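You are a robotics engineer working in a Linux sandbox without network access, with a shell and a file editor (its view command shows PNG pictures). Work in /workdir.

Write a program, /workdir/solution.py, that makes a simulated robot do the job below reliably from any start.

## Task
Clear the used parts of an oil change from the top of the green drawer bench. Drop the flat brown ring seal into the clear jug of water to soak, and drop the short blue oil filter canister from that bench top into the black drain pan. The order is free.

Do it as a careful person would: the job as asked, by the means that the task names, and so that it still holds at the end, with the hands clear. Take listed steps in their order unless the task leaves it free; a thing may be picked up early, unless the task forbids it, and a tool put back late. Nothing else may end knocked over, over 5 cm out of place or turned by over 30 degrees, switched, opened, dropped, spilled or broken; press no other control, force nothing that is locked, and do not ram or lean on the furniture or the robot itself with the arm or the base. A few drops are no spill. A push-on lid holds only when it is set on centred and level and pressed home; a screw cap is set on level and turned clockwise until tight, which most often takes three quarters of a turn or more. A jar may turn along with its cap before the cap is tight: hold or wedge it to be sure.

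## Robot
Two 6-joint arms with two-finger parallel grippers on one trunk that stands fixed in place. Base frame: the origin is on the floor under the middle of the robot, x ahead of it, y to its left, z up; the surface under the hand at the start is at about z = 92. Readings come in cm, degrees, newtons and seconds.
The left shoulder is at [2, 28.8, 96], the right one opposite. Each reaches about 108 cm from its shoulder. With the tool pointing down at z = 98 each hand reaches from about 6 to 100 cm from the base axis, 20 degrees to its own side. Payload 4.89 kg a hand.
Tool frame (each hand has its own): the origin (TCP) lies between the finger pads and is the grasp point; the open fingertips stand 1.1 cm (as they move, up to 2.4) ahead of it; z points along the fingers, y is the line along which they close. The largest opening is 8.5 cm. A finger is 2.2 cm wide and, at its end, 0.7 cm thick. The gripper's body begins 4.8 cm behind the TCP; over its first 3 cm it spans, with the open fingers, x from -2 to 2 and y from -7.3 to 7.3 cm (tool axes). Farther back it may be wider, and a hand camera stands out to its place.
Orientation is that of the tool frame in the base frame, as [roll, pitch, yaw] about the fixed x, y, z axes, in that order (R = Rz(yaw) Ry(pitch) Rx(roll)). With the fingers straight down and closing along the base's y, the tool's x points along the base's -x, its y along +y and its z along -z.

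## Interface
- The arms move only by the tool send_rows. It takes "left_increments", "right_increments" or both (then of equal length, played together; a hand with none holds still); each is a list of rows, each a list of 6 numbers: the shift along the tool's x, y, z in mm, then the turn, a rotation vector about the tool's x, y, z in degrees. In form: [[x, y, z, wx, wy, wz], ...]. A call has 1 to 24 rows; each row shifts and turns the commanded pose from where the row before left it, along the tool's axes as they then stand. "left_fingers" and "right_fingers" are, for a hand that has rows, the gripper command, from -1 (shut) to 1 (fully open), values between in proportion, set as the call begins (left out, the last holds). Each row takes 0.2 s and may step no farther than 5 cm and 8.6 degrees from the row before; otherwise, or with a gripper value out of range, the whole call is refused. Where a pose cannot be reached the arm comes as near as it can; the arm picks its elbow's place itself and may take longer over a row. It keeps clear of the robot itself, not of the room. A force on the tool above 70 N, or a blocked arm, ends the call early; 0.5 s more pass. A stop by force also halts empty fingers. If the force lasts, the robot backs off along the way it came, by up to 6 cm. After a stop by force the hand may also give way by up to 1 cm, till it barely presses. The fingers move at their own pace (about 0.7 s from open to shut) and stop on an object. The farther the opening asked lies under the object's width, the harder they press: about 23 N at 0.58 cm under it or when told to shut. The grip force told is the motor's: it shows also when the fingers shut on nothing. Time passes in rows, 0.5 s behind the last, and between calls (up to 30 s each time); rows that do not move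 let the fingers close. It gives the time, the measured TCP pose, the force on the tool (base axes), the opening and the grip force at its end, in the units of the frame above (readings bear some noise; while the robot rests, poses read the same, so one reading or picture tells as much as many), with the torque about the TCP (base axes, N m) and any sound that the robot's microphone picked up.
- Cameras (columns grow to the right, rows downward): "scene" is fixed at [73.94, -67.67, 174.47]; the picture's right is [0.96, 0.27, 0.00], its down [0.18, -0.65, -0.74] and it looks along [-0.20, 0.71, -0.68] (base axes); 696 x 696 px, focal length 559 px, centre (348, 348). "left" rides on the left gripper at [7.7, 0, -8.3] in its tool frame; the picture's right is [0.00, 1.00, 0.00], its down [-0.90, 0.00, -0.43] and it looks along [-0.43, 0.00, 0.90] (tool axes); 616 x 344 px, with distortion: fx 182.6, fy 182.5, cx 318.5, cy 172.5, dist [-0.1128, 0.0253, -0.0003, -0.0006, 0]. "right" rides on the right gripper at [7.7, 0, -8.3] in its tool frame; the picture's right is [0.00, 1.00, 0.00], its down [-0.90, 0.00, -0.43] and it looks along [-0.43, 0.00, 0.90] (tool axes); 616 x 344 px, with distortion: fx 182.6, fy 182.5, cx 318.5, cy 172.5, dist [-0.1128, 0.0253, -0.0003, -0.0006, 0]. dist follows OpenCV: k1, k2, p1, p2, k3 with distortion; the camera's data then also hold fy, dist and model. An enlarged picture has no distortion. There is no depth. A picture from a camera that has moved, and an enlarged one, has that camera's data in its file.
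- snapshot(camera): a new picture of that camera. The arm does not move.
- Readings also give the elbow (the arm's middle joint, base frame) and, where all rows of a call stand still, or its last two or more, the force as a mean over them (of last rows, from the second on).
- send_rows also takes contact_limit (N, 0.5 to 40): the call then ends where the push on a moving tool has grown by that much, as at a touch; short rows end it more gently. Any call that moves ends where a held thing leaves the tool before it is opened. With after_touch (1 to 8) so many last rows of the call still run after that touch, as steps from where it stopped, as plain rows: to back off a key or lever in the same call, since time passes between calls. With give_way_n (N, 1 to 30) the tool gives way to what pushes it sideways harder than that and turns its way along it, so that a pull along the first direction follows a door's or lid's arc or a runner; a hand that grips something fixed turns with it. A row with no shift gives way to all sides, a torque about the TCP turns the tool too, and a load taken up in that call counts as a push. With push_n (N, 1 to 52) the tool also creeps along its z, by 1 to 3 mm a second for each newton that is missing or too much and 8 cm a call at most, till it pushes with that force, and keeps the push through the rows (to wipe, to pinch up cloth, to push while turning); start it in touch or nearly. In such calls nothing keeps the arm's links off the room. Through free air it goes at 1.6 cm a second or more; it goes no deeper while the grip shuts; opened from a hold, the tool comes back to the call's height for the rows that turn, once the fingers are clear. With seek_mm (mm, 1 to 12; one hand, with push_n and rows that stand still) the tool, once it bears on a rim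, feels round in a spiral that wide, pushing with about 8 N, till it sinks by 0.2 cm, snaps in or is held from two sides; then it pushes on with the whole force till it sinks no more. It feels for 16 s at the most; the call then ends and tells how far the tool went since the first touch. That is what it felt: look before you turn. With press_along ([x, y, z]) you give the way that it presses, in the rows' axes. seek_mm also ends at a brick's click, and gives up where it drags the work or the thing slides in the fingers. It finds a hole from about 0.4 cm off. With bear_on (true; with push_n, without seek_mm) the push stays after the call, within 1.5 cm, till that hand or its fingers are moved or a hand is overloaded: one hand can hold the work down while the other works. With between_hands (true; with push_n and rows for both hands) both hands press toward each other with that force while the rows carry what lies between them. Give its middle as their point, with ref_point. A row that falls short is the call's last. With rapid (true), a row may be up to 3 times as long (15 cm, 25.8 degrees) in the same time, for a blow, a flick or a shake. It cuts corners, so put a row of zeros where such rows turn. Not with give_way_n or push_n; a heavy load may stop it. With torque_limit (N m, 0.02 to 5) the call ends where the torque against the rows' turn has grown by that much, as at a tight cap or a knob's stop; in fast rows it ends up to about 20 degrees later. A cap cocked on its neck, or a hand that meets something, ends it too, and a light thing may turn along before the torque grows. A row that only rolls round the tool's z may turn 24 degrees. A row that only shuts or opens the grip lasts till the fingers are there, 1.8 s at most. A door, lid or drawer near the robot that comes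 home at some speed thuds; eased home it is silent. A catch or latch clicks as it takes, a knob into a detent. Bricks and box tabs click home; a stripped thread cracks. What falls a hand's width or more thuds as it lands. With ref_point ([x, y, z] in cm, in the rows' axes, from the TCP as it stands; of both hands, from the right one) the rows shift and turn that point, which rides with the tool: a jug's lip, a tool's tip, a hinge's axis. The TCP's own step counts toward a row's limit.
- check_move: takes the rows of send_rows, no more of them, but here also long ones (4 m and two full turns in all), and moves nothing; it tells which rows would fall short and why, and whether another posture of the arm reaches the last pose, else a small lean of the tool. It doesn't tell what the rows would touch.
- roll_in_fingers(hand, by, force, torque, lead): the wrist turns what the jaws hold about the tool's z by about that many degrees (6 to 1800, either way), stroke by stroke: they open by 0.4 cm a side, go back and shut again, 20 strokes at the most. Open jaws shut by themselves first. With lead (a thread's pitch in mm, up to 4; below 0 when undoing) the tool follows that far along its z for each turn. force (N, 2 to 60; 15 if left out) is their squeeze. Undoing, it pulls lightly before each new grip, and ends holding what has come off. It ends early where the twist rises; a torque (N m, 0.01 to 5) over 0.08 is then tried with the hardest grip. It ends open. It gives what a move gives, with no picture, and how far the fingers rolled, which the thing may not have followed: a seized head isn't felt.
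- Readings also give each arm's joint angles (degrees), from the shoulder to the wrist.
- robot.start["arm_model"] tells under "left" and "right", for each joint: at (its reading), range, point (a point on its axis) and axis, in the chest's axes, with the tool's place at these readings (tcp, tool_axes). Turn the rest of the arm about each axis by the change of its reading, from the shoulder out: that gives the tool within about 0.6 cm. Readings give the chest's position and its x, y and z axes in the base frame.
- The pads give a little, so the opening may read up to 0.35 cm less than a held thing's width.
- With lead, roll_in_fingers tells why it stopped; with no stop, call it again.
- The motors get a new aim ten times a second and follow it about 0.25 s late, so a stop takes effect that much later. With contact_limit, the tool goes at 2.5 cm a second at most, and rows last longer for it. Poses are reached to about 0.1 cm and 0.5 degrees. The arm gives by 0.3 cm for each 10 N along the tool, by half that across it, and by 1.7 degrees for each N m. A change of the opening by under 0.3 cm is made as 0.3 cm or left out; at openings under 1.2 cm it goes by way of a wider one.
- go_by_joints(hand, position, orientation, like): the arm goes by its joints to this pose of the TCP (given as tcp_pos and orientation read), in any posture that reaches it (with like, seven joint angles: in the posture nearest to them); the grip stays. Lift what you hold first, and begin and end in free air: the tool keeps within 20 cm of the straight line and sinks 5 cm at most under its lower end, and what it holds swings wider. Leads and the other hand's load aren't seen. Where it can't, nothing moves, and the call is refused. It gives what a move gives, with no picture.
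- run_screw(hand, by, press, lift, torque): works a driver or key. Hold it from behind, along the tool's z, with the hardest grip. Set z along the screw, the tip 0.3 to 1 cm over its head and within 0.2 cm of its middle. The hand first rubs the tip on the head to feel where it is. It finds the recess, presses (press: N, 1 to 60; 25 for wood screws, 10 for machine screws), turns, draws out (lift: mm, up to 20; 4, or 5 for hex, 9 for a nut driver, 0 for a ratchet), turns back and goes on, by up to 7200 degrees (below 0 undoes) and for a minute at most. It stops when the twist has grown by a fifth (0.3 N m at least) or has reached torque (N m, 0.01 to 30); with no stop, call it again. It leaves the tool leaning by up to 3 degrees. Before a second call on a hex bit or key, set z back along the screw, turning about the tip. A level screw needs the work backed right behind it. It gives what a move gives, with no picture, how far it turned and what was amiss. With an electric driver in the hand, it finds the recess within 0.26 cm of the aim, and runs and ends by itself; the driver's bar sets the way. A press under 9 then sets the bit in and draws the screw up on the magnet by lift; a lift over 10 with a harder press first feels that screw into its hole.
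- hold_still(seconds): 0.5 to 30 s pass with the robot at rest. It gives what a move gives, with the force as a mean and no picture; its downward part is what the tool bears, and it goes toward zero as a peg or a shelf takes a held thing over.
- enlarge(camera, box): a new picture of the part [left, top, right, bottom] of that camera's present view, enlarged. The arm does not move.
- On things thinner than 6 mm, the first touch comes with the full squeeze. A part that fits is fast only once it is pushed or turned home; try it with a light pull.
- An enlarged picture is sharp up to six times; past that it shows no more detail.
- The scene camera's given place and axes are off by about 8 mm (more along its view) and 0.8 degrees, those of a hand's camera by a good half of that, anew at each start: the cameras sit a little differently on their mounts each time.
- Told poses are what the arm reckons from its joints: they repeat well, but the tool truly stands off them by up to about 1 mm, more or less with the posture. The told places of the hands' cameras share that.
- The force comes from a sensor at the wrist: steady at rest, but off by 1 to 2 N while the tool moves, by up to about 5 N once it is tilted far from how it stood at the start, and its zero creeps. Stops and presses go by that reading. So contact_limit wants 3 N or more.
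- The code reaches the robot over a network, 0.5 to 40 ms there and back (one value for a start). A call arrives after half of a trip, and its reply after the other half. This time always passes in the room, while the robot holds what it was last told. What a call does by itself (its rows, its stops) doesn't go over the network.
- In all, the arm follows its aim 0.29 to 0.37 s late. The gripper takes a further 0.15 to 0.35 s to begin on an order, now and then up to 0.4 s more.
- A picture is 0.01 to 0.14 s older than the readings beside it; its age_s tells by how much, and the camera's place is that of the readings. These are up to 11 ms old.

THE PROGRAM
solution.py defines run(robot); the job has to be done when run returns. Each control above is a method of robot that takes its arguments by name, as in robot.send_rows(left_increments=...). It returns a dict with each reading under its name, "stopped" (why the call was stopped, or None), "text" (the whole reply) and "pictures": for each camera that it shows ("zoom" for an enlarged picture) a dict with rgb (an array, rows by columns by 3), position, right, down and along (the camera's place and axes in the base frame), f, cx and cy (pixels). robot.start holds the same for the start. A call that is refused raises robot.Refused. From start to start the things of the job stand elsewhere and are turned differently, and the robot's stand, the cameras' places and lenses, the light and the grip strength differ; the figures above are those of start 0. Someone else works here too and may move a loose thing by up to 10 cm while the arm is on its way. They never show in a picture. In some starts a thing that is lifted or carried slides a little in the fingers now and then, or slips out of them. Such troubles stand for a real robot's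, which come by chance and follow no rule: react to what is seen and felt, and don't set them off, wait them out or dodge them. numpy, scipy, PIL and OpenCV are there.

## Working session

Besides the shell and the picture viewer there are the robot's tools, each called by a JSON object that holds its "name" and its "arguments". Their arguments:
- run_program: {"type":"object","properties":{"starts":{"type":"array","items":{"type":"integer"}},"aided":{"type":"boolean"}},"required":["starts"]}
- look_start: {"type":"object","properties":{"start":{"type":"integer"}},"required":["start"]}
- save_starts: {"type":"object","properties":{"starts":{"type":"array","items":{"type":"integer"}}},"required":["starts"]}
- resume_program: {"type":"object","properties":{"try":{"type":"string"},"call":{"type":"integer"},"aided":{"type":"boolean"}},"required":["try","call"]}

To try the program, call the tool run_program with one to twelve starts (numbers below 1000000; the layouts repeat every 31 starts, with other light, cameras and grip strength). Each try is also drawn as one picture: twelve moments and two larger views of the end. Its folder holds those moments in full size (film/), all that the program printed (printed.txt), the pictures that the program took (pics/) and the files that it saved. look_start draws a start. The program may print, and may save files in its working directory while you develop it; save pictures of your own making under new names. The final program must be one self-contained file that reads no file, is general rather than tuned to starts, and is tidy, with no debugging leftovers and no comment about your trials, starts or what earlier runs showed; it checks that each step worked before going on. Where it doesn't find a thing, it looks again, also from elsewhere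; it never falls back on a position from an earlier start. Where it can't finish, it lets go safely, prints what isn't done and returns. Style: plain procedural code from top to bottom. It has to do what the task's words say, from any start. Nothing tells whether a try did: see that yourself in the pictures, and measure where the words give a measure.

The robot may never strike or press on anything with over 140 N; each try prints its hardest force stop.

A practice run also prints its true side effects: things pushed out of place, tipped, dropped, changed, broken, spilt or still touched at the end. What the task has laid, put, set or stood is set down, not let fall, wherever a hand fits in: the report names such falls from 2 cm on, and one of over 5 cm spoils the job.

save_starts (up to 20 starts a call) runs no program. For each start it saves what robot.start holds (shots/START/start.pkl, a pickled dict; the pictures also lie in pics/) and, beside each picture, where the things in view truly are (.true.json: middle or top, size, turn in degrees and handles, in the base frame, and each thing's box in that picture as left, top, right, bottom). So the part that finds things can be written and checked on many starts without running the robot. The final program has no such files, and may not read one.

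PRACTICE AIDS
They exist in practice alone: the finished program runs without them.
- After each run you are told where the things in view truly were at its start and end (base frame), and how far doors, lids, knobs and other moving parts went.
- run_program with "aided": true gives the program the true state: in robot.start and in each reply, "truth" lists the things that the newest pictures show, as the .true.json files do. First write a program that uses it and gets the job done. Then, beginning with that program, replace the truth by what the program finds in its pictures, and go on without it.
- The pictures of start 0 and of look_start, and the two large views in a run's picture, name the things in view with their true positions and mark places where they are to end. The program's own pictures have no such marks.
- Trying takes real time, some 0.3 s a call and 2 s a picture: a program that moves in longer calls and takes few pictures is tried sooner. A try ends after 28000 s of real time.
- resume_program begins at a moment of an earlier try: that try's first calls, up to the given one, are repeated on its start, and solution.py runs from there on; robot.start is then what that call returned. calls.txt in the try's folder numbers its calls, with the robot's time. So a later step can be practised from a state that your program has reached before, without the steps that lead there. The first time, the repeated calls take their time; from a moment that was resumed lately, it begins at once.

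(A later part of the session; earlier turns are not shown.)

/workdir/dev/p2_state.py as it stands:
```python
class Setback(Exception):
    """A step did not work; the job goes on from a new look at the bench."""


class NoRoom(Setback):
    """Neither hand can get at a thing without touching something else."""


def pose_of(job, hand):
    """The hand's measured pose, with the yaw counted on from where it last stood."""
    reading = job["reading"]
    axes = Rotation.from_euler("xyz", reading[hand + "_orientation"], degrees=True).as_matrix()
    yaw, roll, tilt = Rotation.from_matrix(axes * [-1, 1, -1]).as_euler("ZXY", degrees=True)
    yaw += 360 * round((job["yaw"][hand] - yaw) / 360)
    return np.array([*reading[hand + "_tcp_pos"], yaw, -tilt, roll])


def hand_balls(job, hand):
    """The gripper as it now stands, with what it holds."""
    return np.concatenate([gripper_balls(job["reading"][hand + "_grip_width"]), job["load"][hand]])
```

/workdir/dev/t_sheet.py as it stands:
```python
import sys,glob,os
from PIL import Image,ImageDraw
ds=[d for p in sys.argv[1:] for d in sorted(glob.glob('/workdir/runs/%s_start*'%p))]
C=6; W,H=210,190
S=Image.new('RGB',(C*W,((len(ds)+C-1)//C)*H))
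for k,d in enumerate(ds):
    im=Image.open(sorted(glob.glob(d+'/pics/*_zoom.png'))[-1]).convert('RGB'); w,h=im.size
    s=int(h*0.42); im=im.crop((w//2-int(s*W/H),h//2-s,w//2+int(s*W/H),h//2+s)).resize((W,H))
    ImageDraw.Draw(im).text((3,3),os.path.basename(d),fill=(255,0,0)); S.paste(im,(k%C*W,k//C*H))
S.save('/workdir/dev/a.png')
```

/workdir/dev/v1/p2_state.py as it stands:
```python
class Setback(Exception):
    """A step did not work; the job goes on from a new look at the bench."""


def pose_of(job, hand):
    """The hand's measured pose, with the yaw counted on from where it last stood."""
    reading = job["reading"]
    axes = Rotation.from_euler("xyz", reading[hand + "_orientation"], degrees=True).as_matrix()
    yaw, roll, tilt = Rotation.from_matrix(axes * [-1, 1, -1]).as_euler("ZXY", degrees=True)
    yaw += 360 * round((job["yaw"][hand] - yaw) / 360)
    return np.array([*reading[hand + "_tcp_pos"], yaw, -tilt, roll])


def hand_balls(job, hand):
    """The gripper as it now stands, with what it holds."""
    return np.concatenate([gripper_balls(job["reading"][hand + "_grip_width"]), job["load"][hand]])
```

{"name": "run_program", "arguments": {"starts": [2001,2002,2003,2004,2005,2006,2007,2008,2009,2010,2011,2012]}}

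```text
start 2001: the program ran to its end; ended at 220 s after 108 calls; force stops 0; side effects: none; picture: runs/022_start2001/film.png
truly, at the start (base frame, cm): shaft seal middle [38.9, 21.5, 92.3], turned 128.0 degrees; top-up jug middle [53.0, 30.9, 99.2], turned -105.0 degrees; spin-on oil filter middle [71.4, -3.0, 96.7], turned 96.0 degrees; drain pan middle [54.2, -46.9, 95.8], turned 11.0 degrees
truly, at the end (base frame, cm): top-up jug middle [53.0, 30.9, 99.2], turned -105.0 degrees; spin-on oil filter middle [54.2, -47.5, 97.1], turned 95.0 degrees; drain pan middle [54.2, -46.9, 95.8], turned 11.0 degrees
truly, parts that move: green bench upper left drawer slides from 0 (shut) to 400 (open) mm: 0 at the start, 0 to 0 on the way, 0 at the end; green bench lower left drawer slides from 0 (shut) to 400 (open) mm: 0 at the start, 0 to 0 on the way, 0 at the end
Done: the filter is in the pan.
Done: the seal is in the jug.

start 2002: the program ran to its end; ended at 300 s after 141 calls; force stops 0; side effects: none; picture: runs/022_start2002/film.png
truly, at the start (base frame, cm): shaft seal middle [55.4, 12.5, 92.3], turned -52.0 degrees; top-up jug middle [65.9, 40.3, 99.2], turned -96.0 degrees; spin-on oil filter middle [65.3, 19.2, 96.7], turned 34.0 degrees; drain pan middle [50.9, -16.5, 95.8], turned -179.0 degrees
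truly, at the end (base frame, cm): top-up jug middle [65.9, 40.3, 99.2], turned -96.0 degrees; spin-on oil filter middle [51.1, -16.7, 97.1], turned 34.0 degrees; drain pan middle [50.9, -16.5, 95.8], turned -179.0 degrees
Setback: the seal is not between the fingers
Done: the filter is in the pan.
Done: the seal is in the jug.

start 2003: the program ran to its end; ended at 236 s after 114 calls; force stops 0; side effects: none; picture: runs/022_start2003/film.png
truly, at the start (base frame, cm): shaft seal middle [41.1, 35.3, 92.3], turned 54.0 degrees; top-up jug middle [57.1, 54.0, 99.2], turned 55.0 degrees; spin-on oil filter middle [95.8, 10.2, 96.7], turned -37.0 degrees; drain pan middle [52.1, -12.3, 95.8], turned -70.0 degrees
truly, at the end (base frame, cm): top-up jug middle [57.1, 54.0, 99.2], turned 55.0 degrees; spin-on oil filter middle [52.5, -12.4, 97.1], turned -31.0 degrees; drain pan middle [52.1, -12.3, 95.8], turned -70.0 degrees
truly, parts that move: green bench upper left drawer slides from 0 (shut) to 400 (open) mm: 0 at the start, 0 to 0 on the way, 0 at the end; green bench lower left drawer slides from 0 (shut) to 400 (open) mm: 0 at the start, 0 to 0 on the way, 0 at the end
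Done: the filter is in the pan.
Done: the seal is in the jug.

start 2004: the program ran to its end; ended at 303 s after 141 calls; force stops 0; side effects: none; picture: runs/022_start2004/film.png
truly, at the start (base frame, cm): shaft seal middle [31.6, 25.5, 92.3], turned 30.0 degrees; top-up jug middle [56.2, 15.3, 99.2], turned 141.0 degrees; spin-on oil filter middle [91.8, -3.0, 96.7], turned 63.0 degrees; drain pan middle [47.4, -32.4, 95.8], turned -145.0 degrees; spin-on oil filter middle [74.9, -27.3, 96.7], turned -100.0 degrees; sealed antifreeze bottle middle [73.7, -39.3, 103.0], turned -93.0 degrees; engine piston middle [75.3, -16.3, 95.2], turned -102.0 degrees
truly, at the end (base frame, cm): top-up jug middle [56.2, 15.3, 99.2], turned 141.0 degrees; spin-on oil filter middle [47.1, -32.6, 97.1], turned 65.0 degrees; drain pan middle [47.4, -32.4, 95.8], turned -145.0 degrees
truly, parts that move: green bench upper left drawer slides from 0 (shut) to 400 (open) mm: 0 at the start, 0 to 0 on the way, 0 at the end; green bench lower left drawer slides from 0 (shut) to 400 (open) mm: 0 at the start, 0 to 0 on the way, 0 at the end
Setback: the filter is not between the fingers
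Done: the filter is in the pan.
Done: the seal is in the jug.

start 2005: the program ran to its end; ended at 228 s after 109 calls; force stops 0; side effects: none; picture: runs/022_start2005/film.png
truly, at the start (base frame, cm): shaft seal middle [41.0, 27.8, 92.3], turned 16.0 degrees; top-up jug middle [64.4, 28.5, 99.2], turned 143.0 degrees; spin-on oil filter middle [99.3, -7.7, 96.7], turned -32.0 degrees; drain pan middle [52.1, -20.2, 95.8], turned -149.0 degrees
truly, at the end (base frame, cm): top-up jug middle [64.4, 28.5, 99.2], turned 143.0 degrees; spin-on oil filter middle [52.7, -21.2, 97.1], turned -44.0 degrees; drain pan middle [52.1, -20.2, 95.8], turned -149.0 degrees
truly, parts that move: green bench upper left drawer slides from 0 (shut) to 400 (open) mm: 0 at the start, 0 to 0 on the way, 0 at the end; green bench lower left drawer slides from 0 (shut) to 400 (open) mm: 0 at the start, 0 to 0 on the way, 0 at the end
Done: the filter is in the pan.
Done: the seal is in the jug.

start 2006: the program ran to its end; ended at 319 s after 146 calls; force stops 0; side effects: none; picture: runs/022_start2006/film.png
truly, at the start (base frame, cm): shaft seal middle [62.7, 13.3, 92.3], turned -130.0 degrees; top-up jug middle [58.7, 28.8, 99.2], turned -164.0 degrees; spin-on oil filter middle [84.3, 14.7, 96.7], turned -154.0 degrees; drain pan middle [52.7, -20.4, 95.8], turned 144.0 degrees
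truly, at the end (base frame, cm): top-up jug middle [58.7, 28.8, 99.2], turned -164.0 degrees; spin-on oil filter middle [52.9, -20.8, 97.1], turned -175.0 degrees; drain pan middle [52.7, -20.4, 95.8], turned 144.0 degrees
Setback: the filter slipped out of the fingers
Done: the filter is in the pan.
Done: the seal is in the jug.

start 2007: the program ran to its end; ended at 238 s after 109 calls; force stops 0; side effects: none; picture: runs/022_start2007/film.png
truly, at the start (base frame, cm): shaft seal middle [65.3, 0.0, 92.3], turned 134.0 degrees; top-up jug middle [61.7, 14.8, 99.2], turned -171.0 degrees; spin-on oil filter middle [84.2, -3.1, 96.7], turned 158.0 degrees; drain pan middle [70.7, -41.2, 95.8], turned 66.0 degrees
truly, at the end (base frame, cm): top-up jug middle [61.7, 14.8, 99.2], turned -171.0 degrees; spin-on oil filter middle [71.0, -41.7, 97.1], turned 155.0 degrees; drain pan middle [70.7, -41.2, 95.8], turned 66.0 degrees
Done: the filter is in the pan.
Done: the seal is in the jug.

start 2008: the program ran to its end; ended at 331 s after 149 calls; force stops 0; side effects: none; picture: runs/022_start2008/film.png
truly, at the start (base frame, cm): shaft seal middle [41.0, -13.6, 92.3], turned -141.0 degrees; top-up jug middle [56.7, 20.3, 99.2], turned 178.0 degrees; spin-on oil filter middle [98.9, 4.2, 96.7], turned 120.0 degrees; drain pan middle [60.8, -48.1, 95.8], turned -83.0 degrees
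truly, at the end (base frame, cm): top-up jug middle [56.7, 20.3, 99.2], turned 178.0 degrees; spin-on oil filter middle [63.4, -45.9, 97.1], turned 115.0 degrees; drain pan middle [60.8, -48.1, 95.8], turned -83.0 degrees
truly, parts that move: green bench upper right drawer slides from 0 (shut) to 400 (open) mm: 0 at the start, 0 to 0 on the way, 0 at the end; green bench lower right drawer slides from 0 (shut) to 400 (open) mm: 0 at the start, 0 to 0 on the way, 0 at the end; green bench upper left drawer slides from 0 (shut) to 400 (open) mm: 0 at the start, 0 to 0 on the way, 0 at the end
Setback: the hand met something on its way onto the filter
Done: the filter is in the pan.
Done: the seal is in the jug.

start 2009: the program ran to its end; ended at 243 s after 115 calls; force stops 0; side effects: none; picture: runs/022_start2009/film.png
truly, at the start (base frame, cm): shaft seal middle [57.5, -0.9, 92.3], turned -178.0 degrees; top-up jug middle [48.3, 23.0, 99.2], turned -20.0 degrees; spin-on oil filter middle [72.8, 0.6, 96.7], turned -162.0 degrees; drain pan middle [64.6, -38.2, 95.8], turned 32.0 degrees
truly, at the end (base frame, cm): top-up jug middle [48.3, 23.0, 99.2], turned -20.0 degrees; spin-on oil filter middle [64.9, -38.5, 97.1], turned -165.0 degrees; drain pan middle [64.6, -38.2, 95.8], turned 32.0 degrees
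Done: the filter is in the pan.
Done: the seal is in the jug.

start 2010: the program ran to its end; ended at 235 s after 109 calls; force stops 0; side effects: none; picture: runs/022_start2010/film.png
truly, at the start (base frame, cm): shaft seal middle [49.5, -8.2, 92.3], turned 159.0 degrees; top-up jug middle [56.9, 7.6, 99.2], turned -73.0 degrees; spin-on oil filter middle [94.4, -15.1, 96.7], turned 145.0 degrees; drain pan middle [52.5, -34.5, 95.8], turned 155.0 degrees
truly, at the end (base frame, cm): top-up jug middle [56.9, 7.6, 99.2], turned -73.0 degrees; spin-on oil filter middle [52.6, -34.8, 97.1], turned 145.0 degrees; drain pan middle [52.5, -34.5, 95.8], turned 155.0 degrees
Done: the filter is in the pan.
Done: the seal is in the jug.

start 2011: the program ran to its end; ended at 226 s after 109 calls; force stops 0; side effects: none; picture: runs/022_start2011/film.png
truly, at the start (base frame, cm): shaft seal middle [56.3, 13.9, 92.3], turned -152.0 degrees; top-up jug middle [62.8, 44.8, 99.2], turned -133.0 degrees; spin-on oil filter middle [84.6, 5.4, 96.7], turned -13.0 degrees; drain pan middle [60.1, -8.2, 95.8], turned 34.0 degrees
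truly, at the end (base frame, cm): top-up jug middle [62.8, 44.8, 99.2], turned -133.0 degrees; spin-on oil filter middle [60.7, -8.5, 97.1], turned -16.0 degrees; drain pan middle [60.1, -8.2, 95.8], turned 34.0 degrees
Done: the filter is in the pan.
Done: the seal is in the jug.

start 2012: the program ran to its end; ended at 223 s after 108 calls; force stops 0; side effects: none; picture: runs/022_start2012/film.png
truly, at the start (base frame, cm): shaft seal middle [45.9, 15.8, 92.3], turned 110.0 degrees; top-up jug middle [54.3, 33.3, 99.2], turned -26.0 degrees; spin-on oil filter middle [71.8, 23.9, 96.7], turned -177.0 degrees; drain pan middle [52.8, -36.2, 95.8], turned -24.0 degrees
truly, at the end (base frame, cm): top-up jug middle [54.3, 33.3, 99.2], turned -26.0 degrees; spin-on oil filter middle [52.9, -36.6, 97.1], turned -165.0 degrees; drain pan middle [52.8, -36.2, 95.8], turned -24.0 degrees
truly, parts that move: green bench upper left drawer slides from 0 (shut) to 400 (open) mm: 0 at the start, 0 to 0 on the way, 0 at the end; green bench lower left drawer slides from 0 (shut) to 400 (open) mm: 0 at the start, 0 to 0 on the way, 0 at the end
Done: the filter is in the pan.
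Done: the seal is in the jug.
```

```bash
cd /workdir/dev; python3 t_sheet.py 022
```

```text
(no output)
```

View /workdir/runs/022_start2004/film.png

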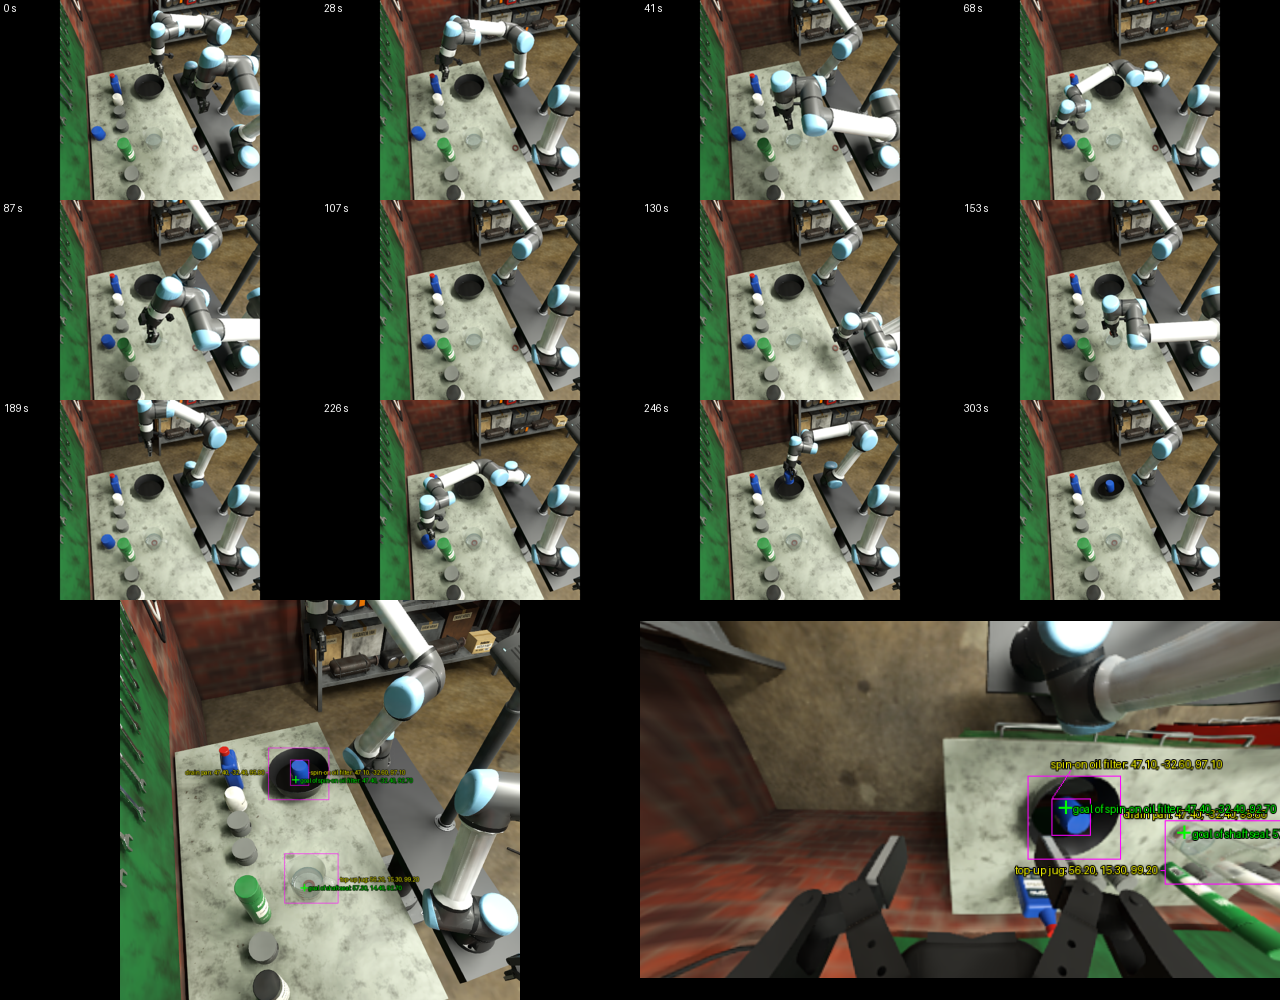

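View /workdir/dev/a.png

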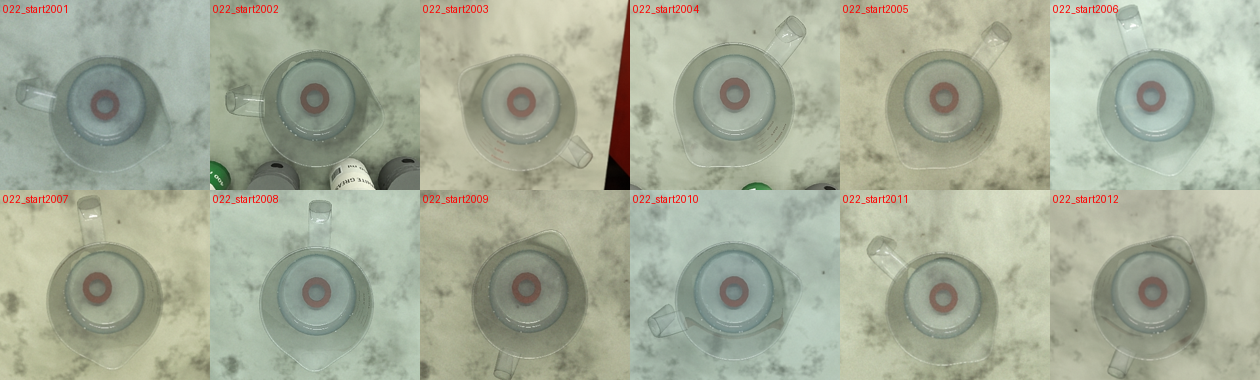

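View /workdir/runs/022_start2008/film.png

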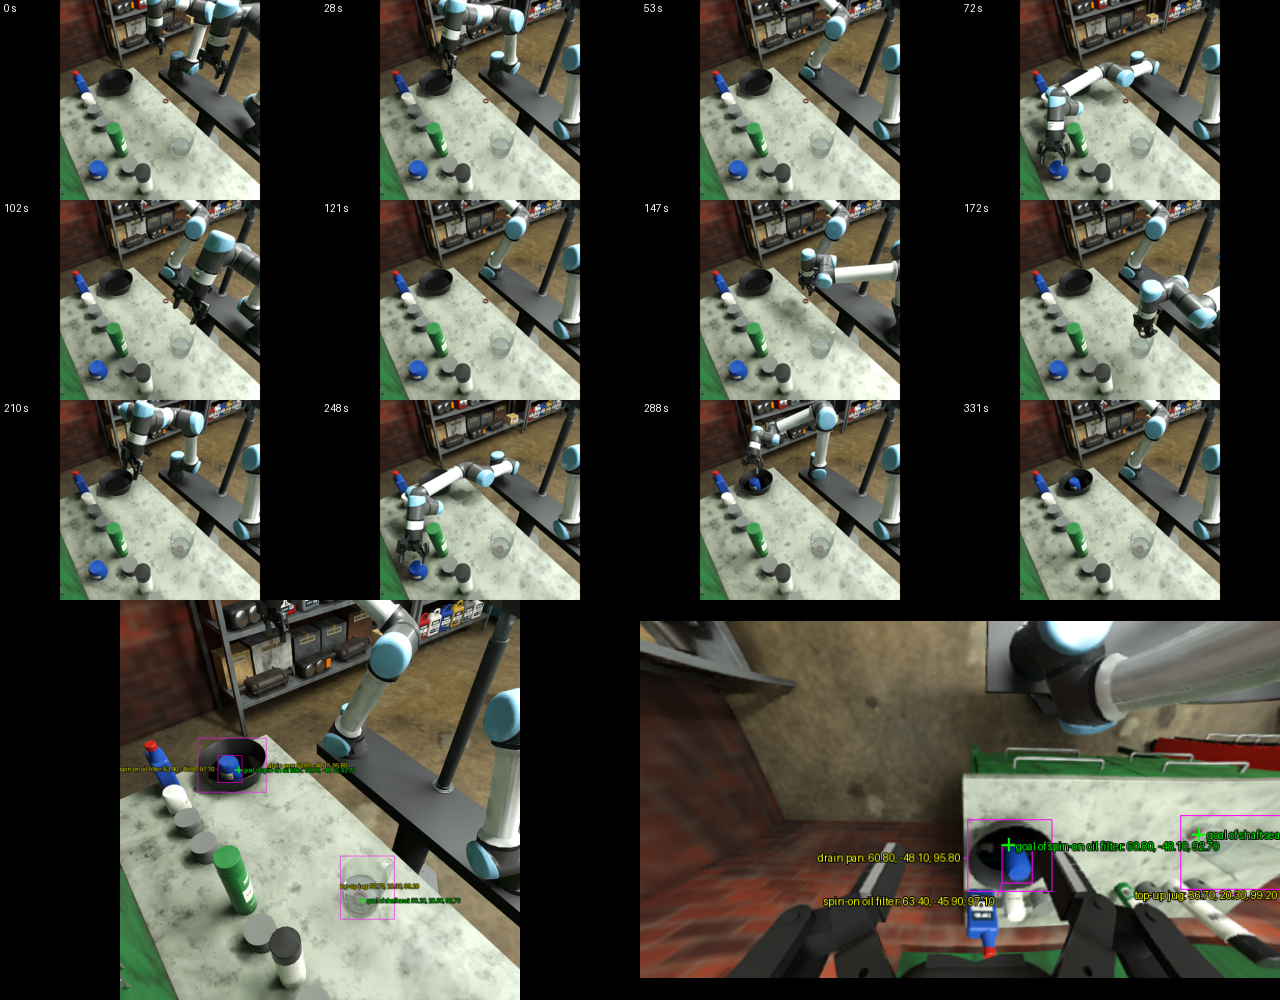

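View /workdir/runs/022_start2006/film.png

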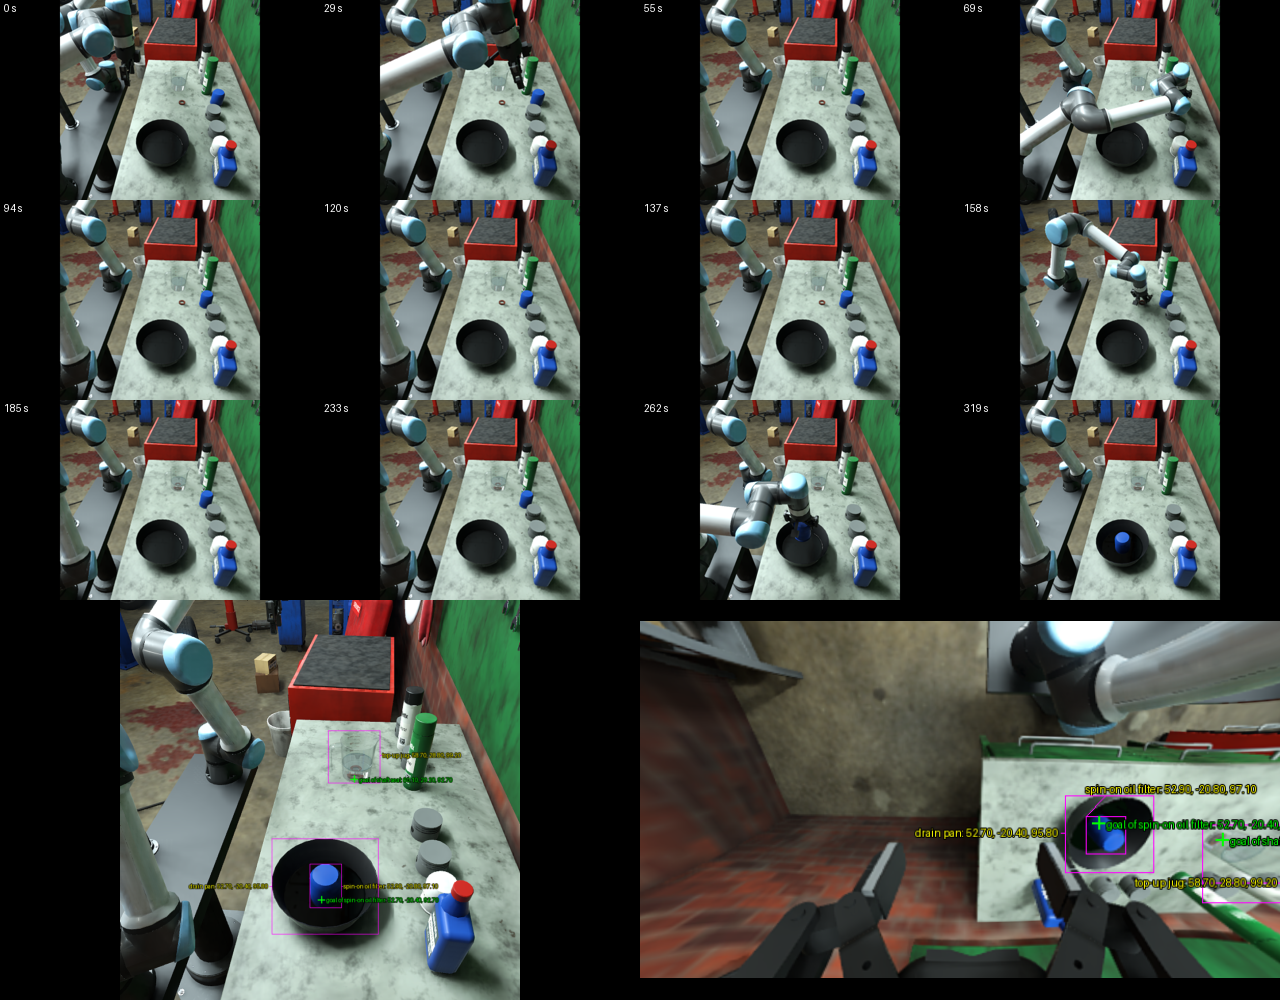

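```bash
cd /workdir/runs/022_start2008; ls; sed -n 25,50p calls.txt | cut -c1-330
```

```text
calls.txt
film
film.png
pics
printed.txt
solution.py
25 62.5 s snapshot
26 62.5 s enlarge
27 62.5 s snapshot
28 65.7 s send_rows
29 68.8 s send_rows
30 72.2 s send_rows
31 72.2 s snapshot
32 72.2 s enlarge
33 72.3 s snapshot
34 77.1 s send_rows
35 79.2 s send_rows
36 82.8 s send_rows
37 87.3 s send_rows
38 91.5 s send_rows
39 96.2 s send_rows
40 98.9 s send_rows
41 98.9 s snapshot
42 102.1 s send_rows
43 102.2 s snapshot
44 105.2 s send_rows
45 105.2 s snapshot
46 108.8 s send_rows
47 111.5 s send_rows
48 111.5 s snapshot
49 114.8 s send_rows
50 114.8 s snapshot
```

{"name": "run_program", "arguments": {"starts": [2013,2014,2015,2016,2017,2018,2019,2020,2021,2022,2023,2024]}}

```text
start 2013: the program ran to its end; ended at 224 s after 109 calls; force stops 0; side effects: none; picture: runs/023_start2013/film.png
truly, at the start (base frame, cm): shaft seal middle [49.2, 23.5, 92.3], turned -164.0 degrees; top-up jug middle [45.9, 38.9, 99.2], turned -59.0 degrees; spin-on oil filter middle [74.3, 17.6, 96.7], turned 3.0 degrees; drain pan middle [54.6, -12.0, 95.8], turned 169.0 degrees
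truly, at the end (base frame, cm): top-up jug middle [45.9, 38.9, 99.2], turned -59.0 degrees; spin-on oil filter middle [54.8, -12.4, 97.1], turned 2.0 degrees; drain pan middle [54.6, -12.0, 95.8], turned 169.0 degrees
Done: the filter is in the pan.
Done: the seal is in the jug.

start 2014: the program ran to its end; ended at 237 s after 109 calls; force stops 0; side effects: none; picture: runs/023_start2014/film.png
truly, at the start (base frame, cm): shaft seal middle [38.6, -5.8, 92.3], turned -59.0 degrees; top-up jug middle [64.8, 20.3, 99.2], turned 23.0 degrees; spin-on oil filter middle [85.8, -3.5, 96.7], turned -36.0 degrees; drain pan middle [69.9, -39.4, 95.8], turned -92.0 degrees
truly, at the end (base frame, cm): top-up jug middle [64.8, 20.3, 99.2], turned 23.0 degrees; spin-on oil filter middle [70.1, -39.5, 97.1], turned -44.0 degrees; drain pan middle [69.9, -39.4, 95.8], turned -92.0 degrees
truly, parts that move: green bench upper right drawer slides from 0 (shut) to 400 (open) mm: 0 at the start, 0 to 0 on the way, 0 at the end; green bench upper left drawer slides from 0 (shut) to 400 (open) mm: 0 at the start, 0 to 0 on the way, 0 at the end
Done: the filter is in the pan.
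Done: the seal is in the jug.

start 2015: the program ran to its end; ended at 389 s after 186 calls; force stops 0; side effects: none; picture: runs/023_start2015/film.png
truly, at the start (base frame, cm): shaft seal middle [45.5, 4.2, 92.3], turned -45.0 degrees; top-up jug middle [48.8, 51.1, 99.2], turned -23.0 degrees; spin-on oil filter middle [93.2, 24.4, 96.7], turned 78.0 degrees; drain pan middle [57.0, -25.5, 95.8], turned 171.0 degrees
truly, at the end (base frame, cm): top-up jug middle [48.8, 51.1, 99.2], turned -23.0 degrees; spin-on oil filter middle [57.0, -25.9, 97.1], turned 83.0 degrees; drain pan middle [57.0, -25.5, 95.8], turned 171.0 degrees
truly, parts that move: green bench upper right drawer slides from 0 (shut) to 400 (open) mm: 0 at the start, 0 to 0 on the way, 0 at the end; green bench upper left drawer slides from 0 (shut) to 400 (open) mm: 0 at the start, 0 to 0 on the way, 0 at the end; green bench lower right drawer slides from 0 (shut) to 400 (open) mm: 0 at the start, 0 to 0 on the way, 0 at the end; green bench lower left drawer slides from 0 (shut) to 400 (open) mm: 0 at the start, 0 to 0 on the way, 0 at the end
Setback: the seal is not between the fingers
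Setback: the seal slipped out of the fingers
Done: the filter is in the pan.
Done: the seal is in the jug.

start 2016: the program ran to its end; ended at 304 s after 142 calls; force stops 0; side effects: none; picture: runs/023_start2016/film.png
truly, at the start (base frame, cm): shaft seal middle [45.0, -9.2, 92.3], turned 105.0 degrees; top-up jug middle [56.4, 10.9, 99.2], turned 135.0 degrees; spin-on oil filter middle [73.9, 10.2, 96.7], turned -2.0 degrees; drain pan middle [57.6, -39.7, 95.8], turned -165.0 degrees
truly, at the end (base frame, cm): top-up jug middle [56.4, 10.9, 99.2], turned 135.0 degrees; spin-on oil filter middle [58.0, -39.8, 97.1], turned -15.0 degrees; drain pan middle [57.6, -39.7, 95.8], turned -165.0 degrees
truly, parts that move: green bench upper right drawer slides from 0 (shut) to 400 (open) mm: 0 at the start, 0 to 0 on the way, 0 at the end; green bench lower right drawer slides from 0 (shut) to 400 (open) mm: 0 at the start, 0 to 0 on the way, 0 at the end; green bench upper left drawer slides from 0 (shut) to 400 (open) mm: 0 at the start, 0 to 0 on the way, 0 at the end
Setback: the seal is not between the fingers
Done: the filter is in the pan.
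Done: the seal is in the jug.

start 2017: the program ran to its end; ended at 236 s after 110 calls; force stops 0; side effects: none; picture: runs/023_start2017/film.png
truly, at the start (base frame, cm): shaft seal middle [47.9, 12.7, 92.3], turned 113.0 degrees; top-up jug middle [63.4, 16.8, 99.2], turned 31.0 degrees; spin-on oil filter middle [92.8, -3.7, 96.7], turned 15.0 degrees; drain pan middle [58.0, -11.6, 95.8], turned 66.0 degrees
truly, at the end (base frame, cm): top-up jug middle [63.4, 16.8, 99.2], turned 31.0 degrees; spin-on oil filter middle [61.1, -9.2, 97.1], turned 26.0 degrees; drain pan middle [58.0, -11.6, 95.8], turned 66.0 degrees
Done: the filter is in the pan.
Done: the seal is in the jug.

start 2018: the program ran to its end; ended at 313 s after 149 calls; force stops 0; side effects: none; picture: runs/023_start2018/film.png
truly, at the start (base frame, cm): shaft seal middle [62.3, 14.5, 92.3], turned -2.0 degrees; top-up jug middle [66.6, 32.8, 99.2], turned 171.0 degrees; spin-on oil filter middle [63.0, -1.5, 96.7], turned 17.0 degrees; drain pan middle [54.2, -29.5, 95.8], turned -3.0 degrees
truly, at the end (base frame, cm): top-up jug middle [66.6, 32.8, 99.2], turned 171.0 degrees; spin-on oil filter middle [54.3, -29.8, 97.1], turned 16.0 degrees; drain pan middle [54.2, -29.5, 95.8], turned -3.0 degrees
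Setback: the filter slipped out of the fingers
Done: the filter is in the pan.
Done: the seal is in the jug.

start 2019: the program ran to its end; ended at 674 s after 257 calls; force stops 0; side effects: water jug was pushed out of place; water jug is still touched; picture: runs/023_start2019/film.png
truly, at the start (base frame, cm): shaft seal middle [53.3, -5.0, 92.3], turned 108.0 degrees; top-up jug middle [47.6, 11.1, 99.2], turned -45.0 degrees; spin-on oil filter middle [92.3, -13.1, 96.7], turned 79.0 degrees; drain pan middle [56.9, -23.6, 95.8], turned 2.0 degrees; contact spray can middle [75.7, 17.0, 104.7], turned -104.0 degrees; spin-on oil filter middle [76.3, -28.4, 96.7], turned -100.0 degrees
truly, at the end (base frame, cm): top-up jug middle [29.6, -61.6, 128.9], turned -104.0 degrees; spin-on oil filter middle [59.5, -26.9, 97.1], turned 54.0 degrees; drain pan middle [56.9, -23.6, 95.8], turned 2.0 degrees
truly, parts that move: green bench upper right drawer slides from 0 (shut) to 400 (open) mm: 0 at the start, 0 to 0 on the way, 0 at the end; green bench upper left drawer slides from 0 (shut) to 400 (open) mm: 0 at the start, 0 to 0 on the way, 0 at the end
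Setback: the jug is no longer where it was
Setback: the right hand has no free way with the seal
Setback: the seal is not in sight
Setback: the seal is not in sight
Setback: the seal is not in sight
Setback: the seal is not in sight
Done: the filter is in the pan.
Not done: the seal is not seen in the jug.

start 2020: the program ran to its end; ended at 246 s after 115 calls; force stops 0; side effects: none; picture: runs/023_start2020/film.png
truly, at the start (base frame, cm): shaft seal middle [50.8, 19.6, 92.3], turned -108.0 degrees; top-up jug middle [70.9, 42.3, 99.2], turned -84.0 degrees; spin-on oil filter middle [73.9, 20.0, 96.7], turned -106.0 degrees; drain pan middle [64.7, -34.4, 95.8], turned 91.0 degrees
truly, at the end (base frame, cm): top-up jug middle [70.9, 42.3, 99.2], turned -84.0 degrees; spin-on oil filter middle [65.0, -34.4, 97.1], turned -112.0 degrees; drain pan middle [64.7, -34.4, 95.8], turned 91.0 degrees
Done: the filter is in the pan.
Done: the seal is in the jug.

start 2021: the program ran to its end; ended at 227 s after 114 calls; force stops 0; side effects: none; picture: runs/023_start2021/film.png
truly, at the start (base frame, cm): shaft seal middle [62.8, 14.2, 92.3], turned -37.0 degrees; top-up jug middle [41.9, 45.8, 99.2], turned 178.0 degrees; spin-on oil filter middle [53.6, 17.5, 96.7], turned -7.0 degrees; drain pan middle [47.7, -7.1, 95.8], turned 69.0 degrees
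truly, at the end (base frame, cm): top-up jug middle [41.9, 45.8, 99.2], turned 178.0 degrees; spin-on oil filter middle [47.8, -7.2, 97.1], turned -13.0 degrees; drain pan middle [47.7, -7.1, 95.8], turned 69.0 degrees
truly, parts that move: green bench upper left drawer slides from 0 (shut) to 400 (open) mm: 0 at the start, 0 to 0 on the way, 0 at the end
Done: the filter is in the pan.
Done: the seal is in the jug.

start 2022: the program ran to its end; ended at 226 s after 109 calls; force stops 0; side effects: none; picture: runs/023_start2022/film.png
truly, at the start (base frame, cm): shaft seal middle [41.8, 11.4, 92.3], turned 176.0 degrees; top-up jug middle [53.1, 53.0, 99.2], turned 160.0 degrees; spin-on oil filter middle [96.6, -3.4, 96.7], turned -77.0 degrees; drain pan middle [53.3, -11.8, 95.8], turned 127.0 degrees
truly, at the end (base frame, cm): top-up jug middle [53.1, 53.0, 99.2], turned 160.0 degrees; spin-on oil filter middle [53.6, -12.1, 97.1], turned -94.0 degrees; drain pan middle [53.3, -11.8, 95.8], turned 127.0 degrees
truly, parts that move: green bench upper left drawer slides from 0 (shut) to 400 (open) mm: 0 at the start, 0 to 0 on the way, 0 at the end; green bench lower left drawer slides from 0 (shut) to 400 (open) mm: 0 at the start, 0 to 0 on the way, 0 at the end
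Done: the filter is in the pan.
Done: the seal is in the jug.

start 2023: the program ran to its end; ended at 224 s after 108 calls; force stops 0; side effects: none; picture: runs/023_start2023/film.png
truly, at the start (base frame, cm): shaft seal middle [33.8, 17.8, 92.3], turned 160.0 degrees; top-up jug middle [58.8, 21.9, 99.2], turned 17.0 degrees; spin-on oil filter middle [58.2, -1.1, 96.7], turned 136.0 degrees; drain pan middle [47.9, -32.9, 95.8], turned -17.0 degrees; white grease can middle [73.9, 27.5, 103.7], turned -83.0 degrees; contact spray can middle [74.2, 4.3, 104.7], turned -104.0 degrees
truly, at the end (base frame, cm): top-up jug middle [58.8, 21.9, 99.2], turned 17.0 degrees; spin-on oil filter middle [48.5, -33.0, 97.1], turned 138.0 degrees; drain pan middle [47.9, -32.9, 95.8], turned -17.0 degrees
truly, parts that move: green bench upper right drawer slides from 0 (shut) to 400 (open) mm: 0 at the start, 0 to 0 on the way, 0 at the end; green bench upper left drawer slides from 0 (shut) to 400 (open) mm: 0 at the start, 0 to 0 on the way, 0 at the end; green bench lower right drawer slides from 0 (shut) to 400 (open) mm: 0 at the start, 0 to 0 on the way, 0 at the end; green bench lower left drawer slides from 0 (shut) to 400 (open) mm: 0 at the start, 0 to 0 on the way, 0 at the end
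Done: the filter is in the pan.
Done: the seal is in the jug.

start 2024: the program ran to its end; ended at 233 s after 110 calls; force stops 0; side effects: none; picture: runs/023_start2024/film.png
truly, at the start (base frame, cm): shaft seal middle [38.1, 12.0, 92.3], turned -45.0 degrees; top-up jug middle [60.3, 57.2, 99.2], turned -50.0 degrees; spin-on oil filter middle [91.0, 8.0, 96.7], turned 161.0 degrees; drain pan middle [47.0, -14.8, 95.8], turned -49.0 degrees; contact spray can middle [79.2, 25.6, 104.7], turned -104.0 degrees; white grease can middle [78.9, 48.8, 103.7], turned -83.0 degrees
truly, at the end (base frame, cm): top-up jug middle [60.3, 57.2, 99.2], turned -50.0 degrees; spin-on oil filter middle [47.2, -15.0, 97.1], turned 164.0 degrees; drain pan middle [47.0, -14.8, 95.8], turned -49.0 degrees
truly, parts that move: green bench upper left drawer slides from 0 (shut) to 400 (open) mm: 0 at the start, 0 to 0 on the way, 0 at the end; green bench upper right drawer slides from 0 (shut) to 400 (open) mm: 0 at the start, 0 to 0 on the way, 0 at the end; green bench lower left drawer slides from 0 (shut) to 400 (open) mm: 0 at the start, 0 to 0 on the way, 0 at the end
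Done: the filter is in the pan.
Done: the seal is in the jug.
```

View /workdir/runs/023_start2019/film.png

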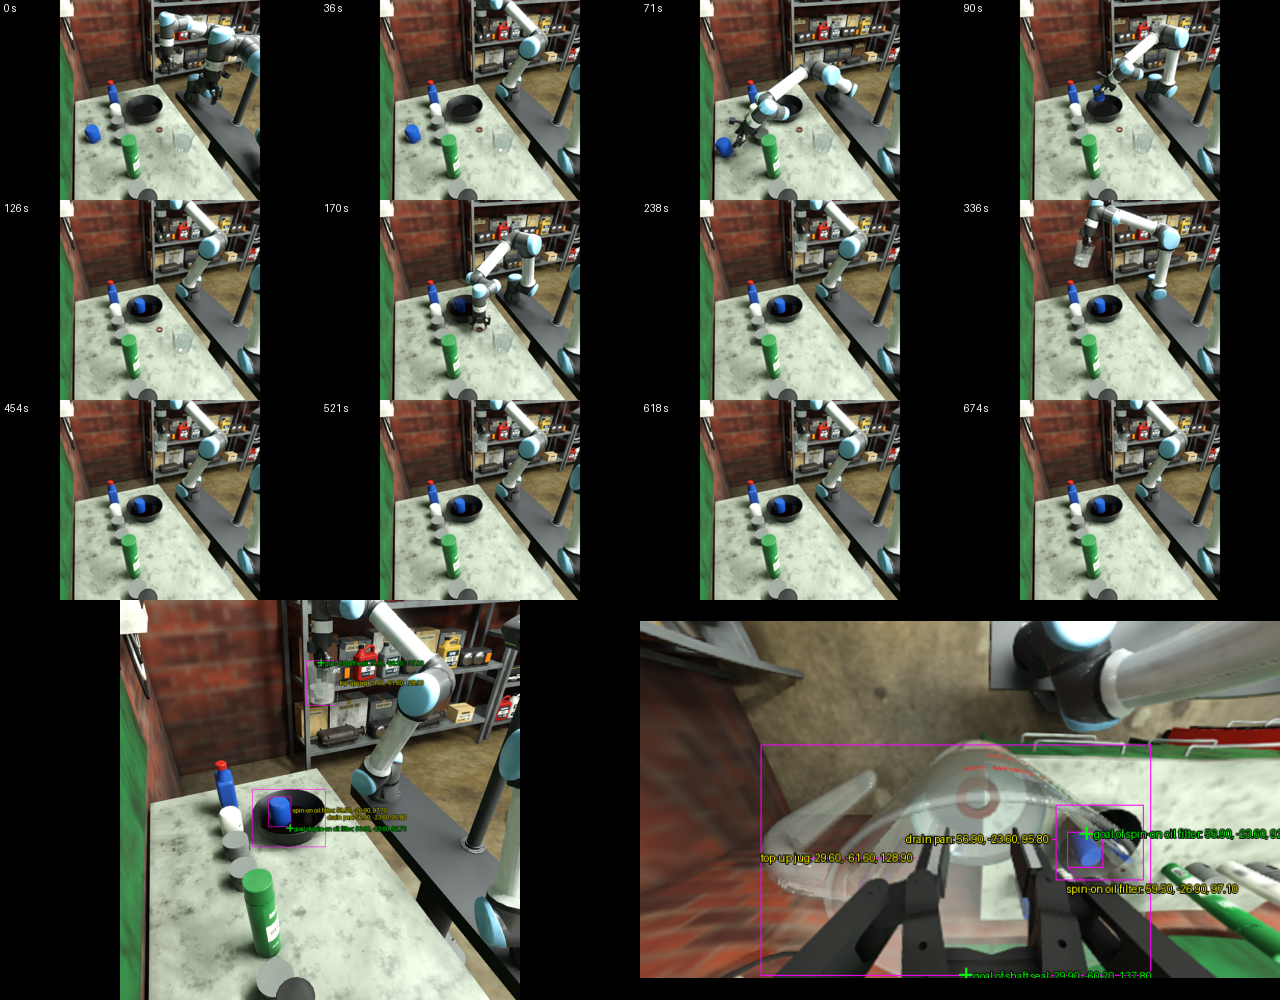

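```bash
cd /workdir/runs/023_start2019; sed -n 55,125p calls.txt | tr '\n' ';'; echo; ls pics | grep png | tr '\n' ' '; ls film; ls /workdir/dev; cat /workdir/dev/build.py; cat /workdir/dev/tail_log.py
```

```text
55 122.8 s send_rows;56 122.9 s snapshot;57 126.5 s send_rows;58 129.1 s send_rows;59 129.2 s snapshot;60 132.4 s send_rows;61 132.5 s snapshot;62 135.5 s send_rows;63 135.6 s snapshot;64 139.2 s send_rows;65 139.2 s snapshot;66 144.5 s send_rows;67 144.5 s snapshot;68 144.6 s enlarge;69 149.1 s send_rows;70 157.6 s send_rows;71 160.8 s send_rows;72 164.5 s send_rows;73 164.5 s snapshot;74 164.6 s enlarge;75 164.6 s snapshot;76 169.7 s send_rows;77 169.7 s snapshot;78 169.8 s enlarge;79 169.8 s snapshot;80 173.3 s send_rows;81 175.3 s send_rows;82 178.0 s send_rows;83 180.4 s send_rows;84 183.9 s send_rows;85 187.6 s send_rows;86 187.6 s snapshot;87 187.7 s enlarge;88 187.7 s snapshot;89 192.9 s send_rows;90 193.0 s snapshot;91 193.0 s enlarge;92 193.1 s snapshot;93 195.9 s send_rows;94 202.8 s send_rows;95 207.8 s send_rows;96 213.1 s send_rows;97 221.3 s send_rows;98 225.2 s send_rows;99 225.2 s snapshot;100 229.1 s send_rows;101 229.2 s snapshot;102 232.9 s send_rows;103 232.9 s snapshot;104 237.7 s send_rows;105 241.9 s send_rows;106 241.9 s snapshot;107 246.8 s send_rows;108 246.8 s snapshot;109 250.7 s send_rows;110 250.7 s snapshot;111 255.3 s send_rows;112 258.0 s send_rows;113 258.1 s snapshot;114 264.0 s send_rows;115 264.0 s snapshot;116 264.1 s enlarge;117 268.8 s send_rows;118 271.5 s send_rows;119 279.0 s send_rows;120 279.1 s snapshot;121 279.1 s enlarge;122 284.7 s send_rows;123 288.0 s send_rows;124 293.5 s send_rows;125 293.5 s snapshot;
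000_left.png 000_right.png 000_scene.png 005_left.png 008_left.png 010_left.png 014_right.png 017_right.png 019_right.png 022_scene.png 025_left.png 026_zoom.png 033_right.png 034_zoom.png 035_scene.png 039_right.png 040_zoom.png 041_scene.png 044_right.png 045_zoom.png 046_scene.png 053_right.png 054_zoom.png 055_scene.png 067_left.png 069_left.png 072_left.png 076_right.png 078_right.png 081_right.png 083_scene.png 085_left.png 086_zoom.png 093_right.png 094_zoom.png 095_scene.png 097_right.png 098_zoom.png 099_scene.png 107_right.png 108_zoom.png 109_scene.png 111_right.png 112_zoom.png 113_scene.png 122_left.png 124_left.png 126_left.png 130_right.png 132_right.png 135_right.png 138_scene.png 140_right.png 141_zoom.png 146_right.png 147_zoom.png 151_right.png 152_zoom.png 158_left.png 161_left.png 163_left.png 166_right.png 168_right.png 171_right.png 174_scene.png 176_right.png 177_zoom.png 182_right.png 183_zoom.png 187_right.png 188_zoom.png 194_left.png 196_left.png 198_left.png 202_right.png 204_right.png 206_right.png 209_scene.png 211_right.png 212_zoom.png 216_right.png 217_zoom.png 222_right.png 223_zoom.png 229_left.png 231_left.png 233_left.png 236_right.png 239_right.png 241_right.png 244_scene.png 246_right.png 247_zoom.png 251_right.png 252_zoom.png 257_right.png 258_zoom.png 263_left.png 266_left.png 268_left.png 271_right.png 273_right.png 275_right.png 279_scene.png 281_right.png 282_zoom.png 286_right.png 287_zoom.png 292_right.png 293_zoom.png 00_0s.png
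01_36s.png
02_71s.png
03_90s.png
04_126s.png
05_170s.png
06_238s.png
07_336s.png
08_454s.png
09_521s.png
10_618s.png
11_674s.png
a.png
b.png
build.py
common.py
ed.py
geo.py
mot.py
o0
o1
p1_head.py
p2_state.py
p3_plan.py
p4_see.py
p5_move.py
p6_find.py
p7_job.py
probes.pkl
replay.py
see0.pkl
see1.pkl
sheet0.png
sheet1.png
sheet2.png
sheet3.png
t_cal.py
t_can.py
t_canfit.py
t_chk.py
t_chk2.py
t_chk3.py
t_col.py
t_cross.py
t_el.py
t_feas.py
t_fs.py
t_grp.py
t_handle.py
t_jug.py
t_moved.py
t_moved2.py
t_nocan.py
t_ov.py
t_over.py
t_plan.py
t_plan2.py
t_plan3.py
t_probe.py
t_rep.py
t_see.py
t_sheet.py
t_show.py
t_v.py
t_v2.py
t_w3.py
t_wall.py
t_wall2.py
t_wet.py
tail_hard.py
tail_log.py
tail_probe.py
v1
votes.pkl
worlds.pkl
import sys
src=''.join(open('/workdir/dev/'+f).read() for f in ('p1_head.py','p2_state.py','p3_plan.py','p4_see.py','p5_move.py','p6_find.py','p7_job.py'))
if __name__=='__main__':
    if len(sys.argv)>1: src+=''.join(open('/workdir/dev/'+f).read() for f in sys.argv[1:])
    open('/workdir/solution.py','w').write(src); print(len(src.splitlines()),'lines')


# ---- development logging
import pickle as _pk, time as _time
np.set_printoptions(precision=2, suppress=True, linewidth=200)
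_LOG = []
_out = open("dev.txt", "w")
import builtins as _b
def print(*a):
    _b.print(*a, file=_out, flush=True)
    if str(a[0]).startswith(("Setback", "Done", "Not done")): _b.print(*[str(x)[:70] for x in a])
def _wrap(name):
    def deco(after):
        f = globals()[name]
        def g(*a, **k):
            try:
                r = f(*a, **k)
            except Setback as e:
                after(e, *a, **k); raise
            after(r, *a, **k); return r
        globals()[name] = g
    return deco
def _fit(f): return "%s lie %s s%.2f q%.2f" % (f["at"][:2], f["lie"], f.get("score", 0), f.get("share", 0))
_truth = {}
@_wrap("shoot")
def _(r, job, camera, aim=None):
    _LOG.append(dict(shots=r, time=job["reading"]["time"], things={k: dict(v) for k, v in job["things"].items()}, err=dict(job["camera error"])))
@_wrap("survey")
def _(r, job, number):
    if r: return
    print("SURVEY", len(_LOG), "t=%.0f" % job["reading"]["time"], "wall %.1f" % job["wall"][1], {h: v.round(2).tolist() for h, v in job["camera error"].items()})
    for n, f in job["things"].items(): print("   ", n, _fit(f))
    print("    clutter", [(n[:3], *f["at"][:2].round(1).tolist(), round(float(f["score"]), 2)) for n, f in job["clutter"]])
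@_wrap("look_again")
def _(r, job, hand, name, *a, **k):
    print("LOOK", len(_LOG), hand, name, r if r is None else "moved %.2f %s" % (apart(r["at"], job["things"][name]["at"]), _fit(r)))
@_wrap("choose_grasp")
def _(r, job, name):
    if not isinstance(r, Exception):
        b = gripper_balls(APPROACH_OPENING[name])
        print("GRASP", name, r[0], r[2], "standoff", r[1][-1][:3], "gap %.1f" % room_left(job, r[0], np.linspace(r[1][-1], r[2], 6), b, [name])[0].min())
@_wrap("move")
def _(r, job, hand, waypoints, *a, **k):
    R = job["reading"]
    if r or k or job["held"][hand]:
        print("  move t=%.1f" % R["time"], hand, pose_of(job, hand), "off", (pose_of(job, hand) - waypoints[-1])[:3], "w", R[hand + "_grip_width"], "F", R[hand + "_contact_force"], r or "")
@_wrap("set_fingers")
def _(r, job, hand, opening):
    print("  fingers", hand, opening, "->", r, "force", job["reading"][hand + "_grip_force"], job["reading"][hand + "_contact_force"])
_send = send
def send(job, hand, rows, opening=None, **options):
    r = _send(job, hand, rows, opening, **options)
    for line in job["reading"]["text"].splitlines():
        if "sound" in line.lower() or "heard" in line.lower(): print("  SOUND t=%.1f" % job["reading"]["time"], line)
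    return r
_run = run
def run(robot):
    try:
        _run(robot)
    finally:
        _pk.dump(_LOG, open("log.pkl", "wb"))
```

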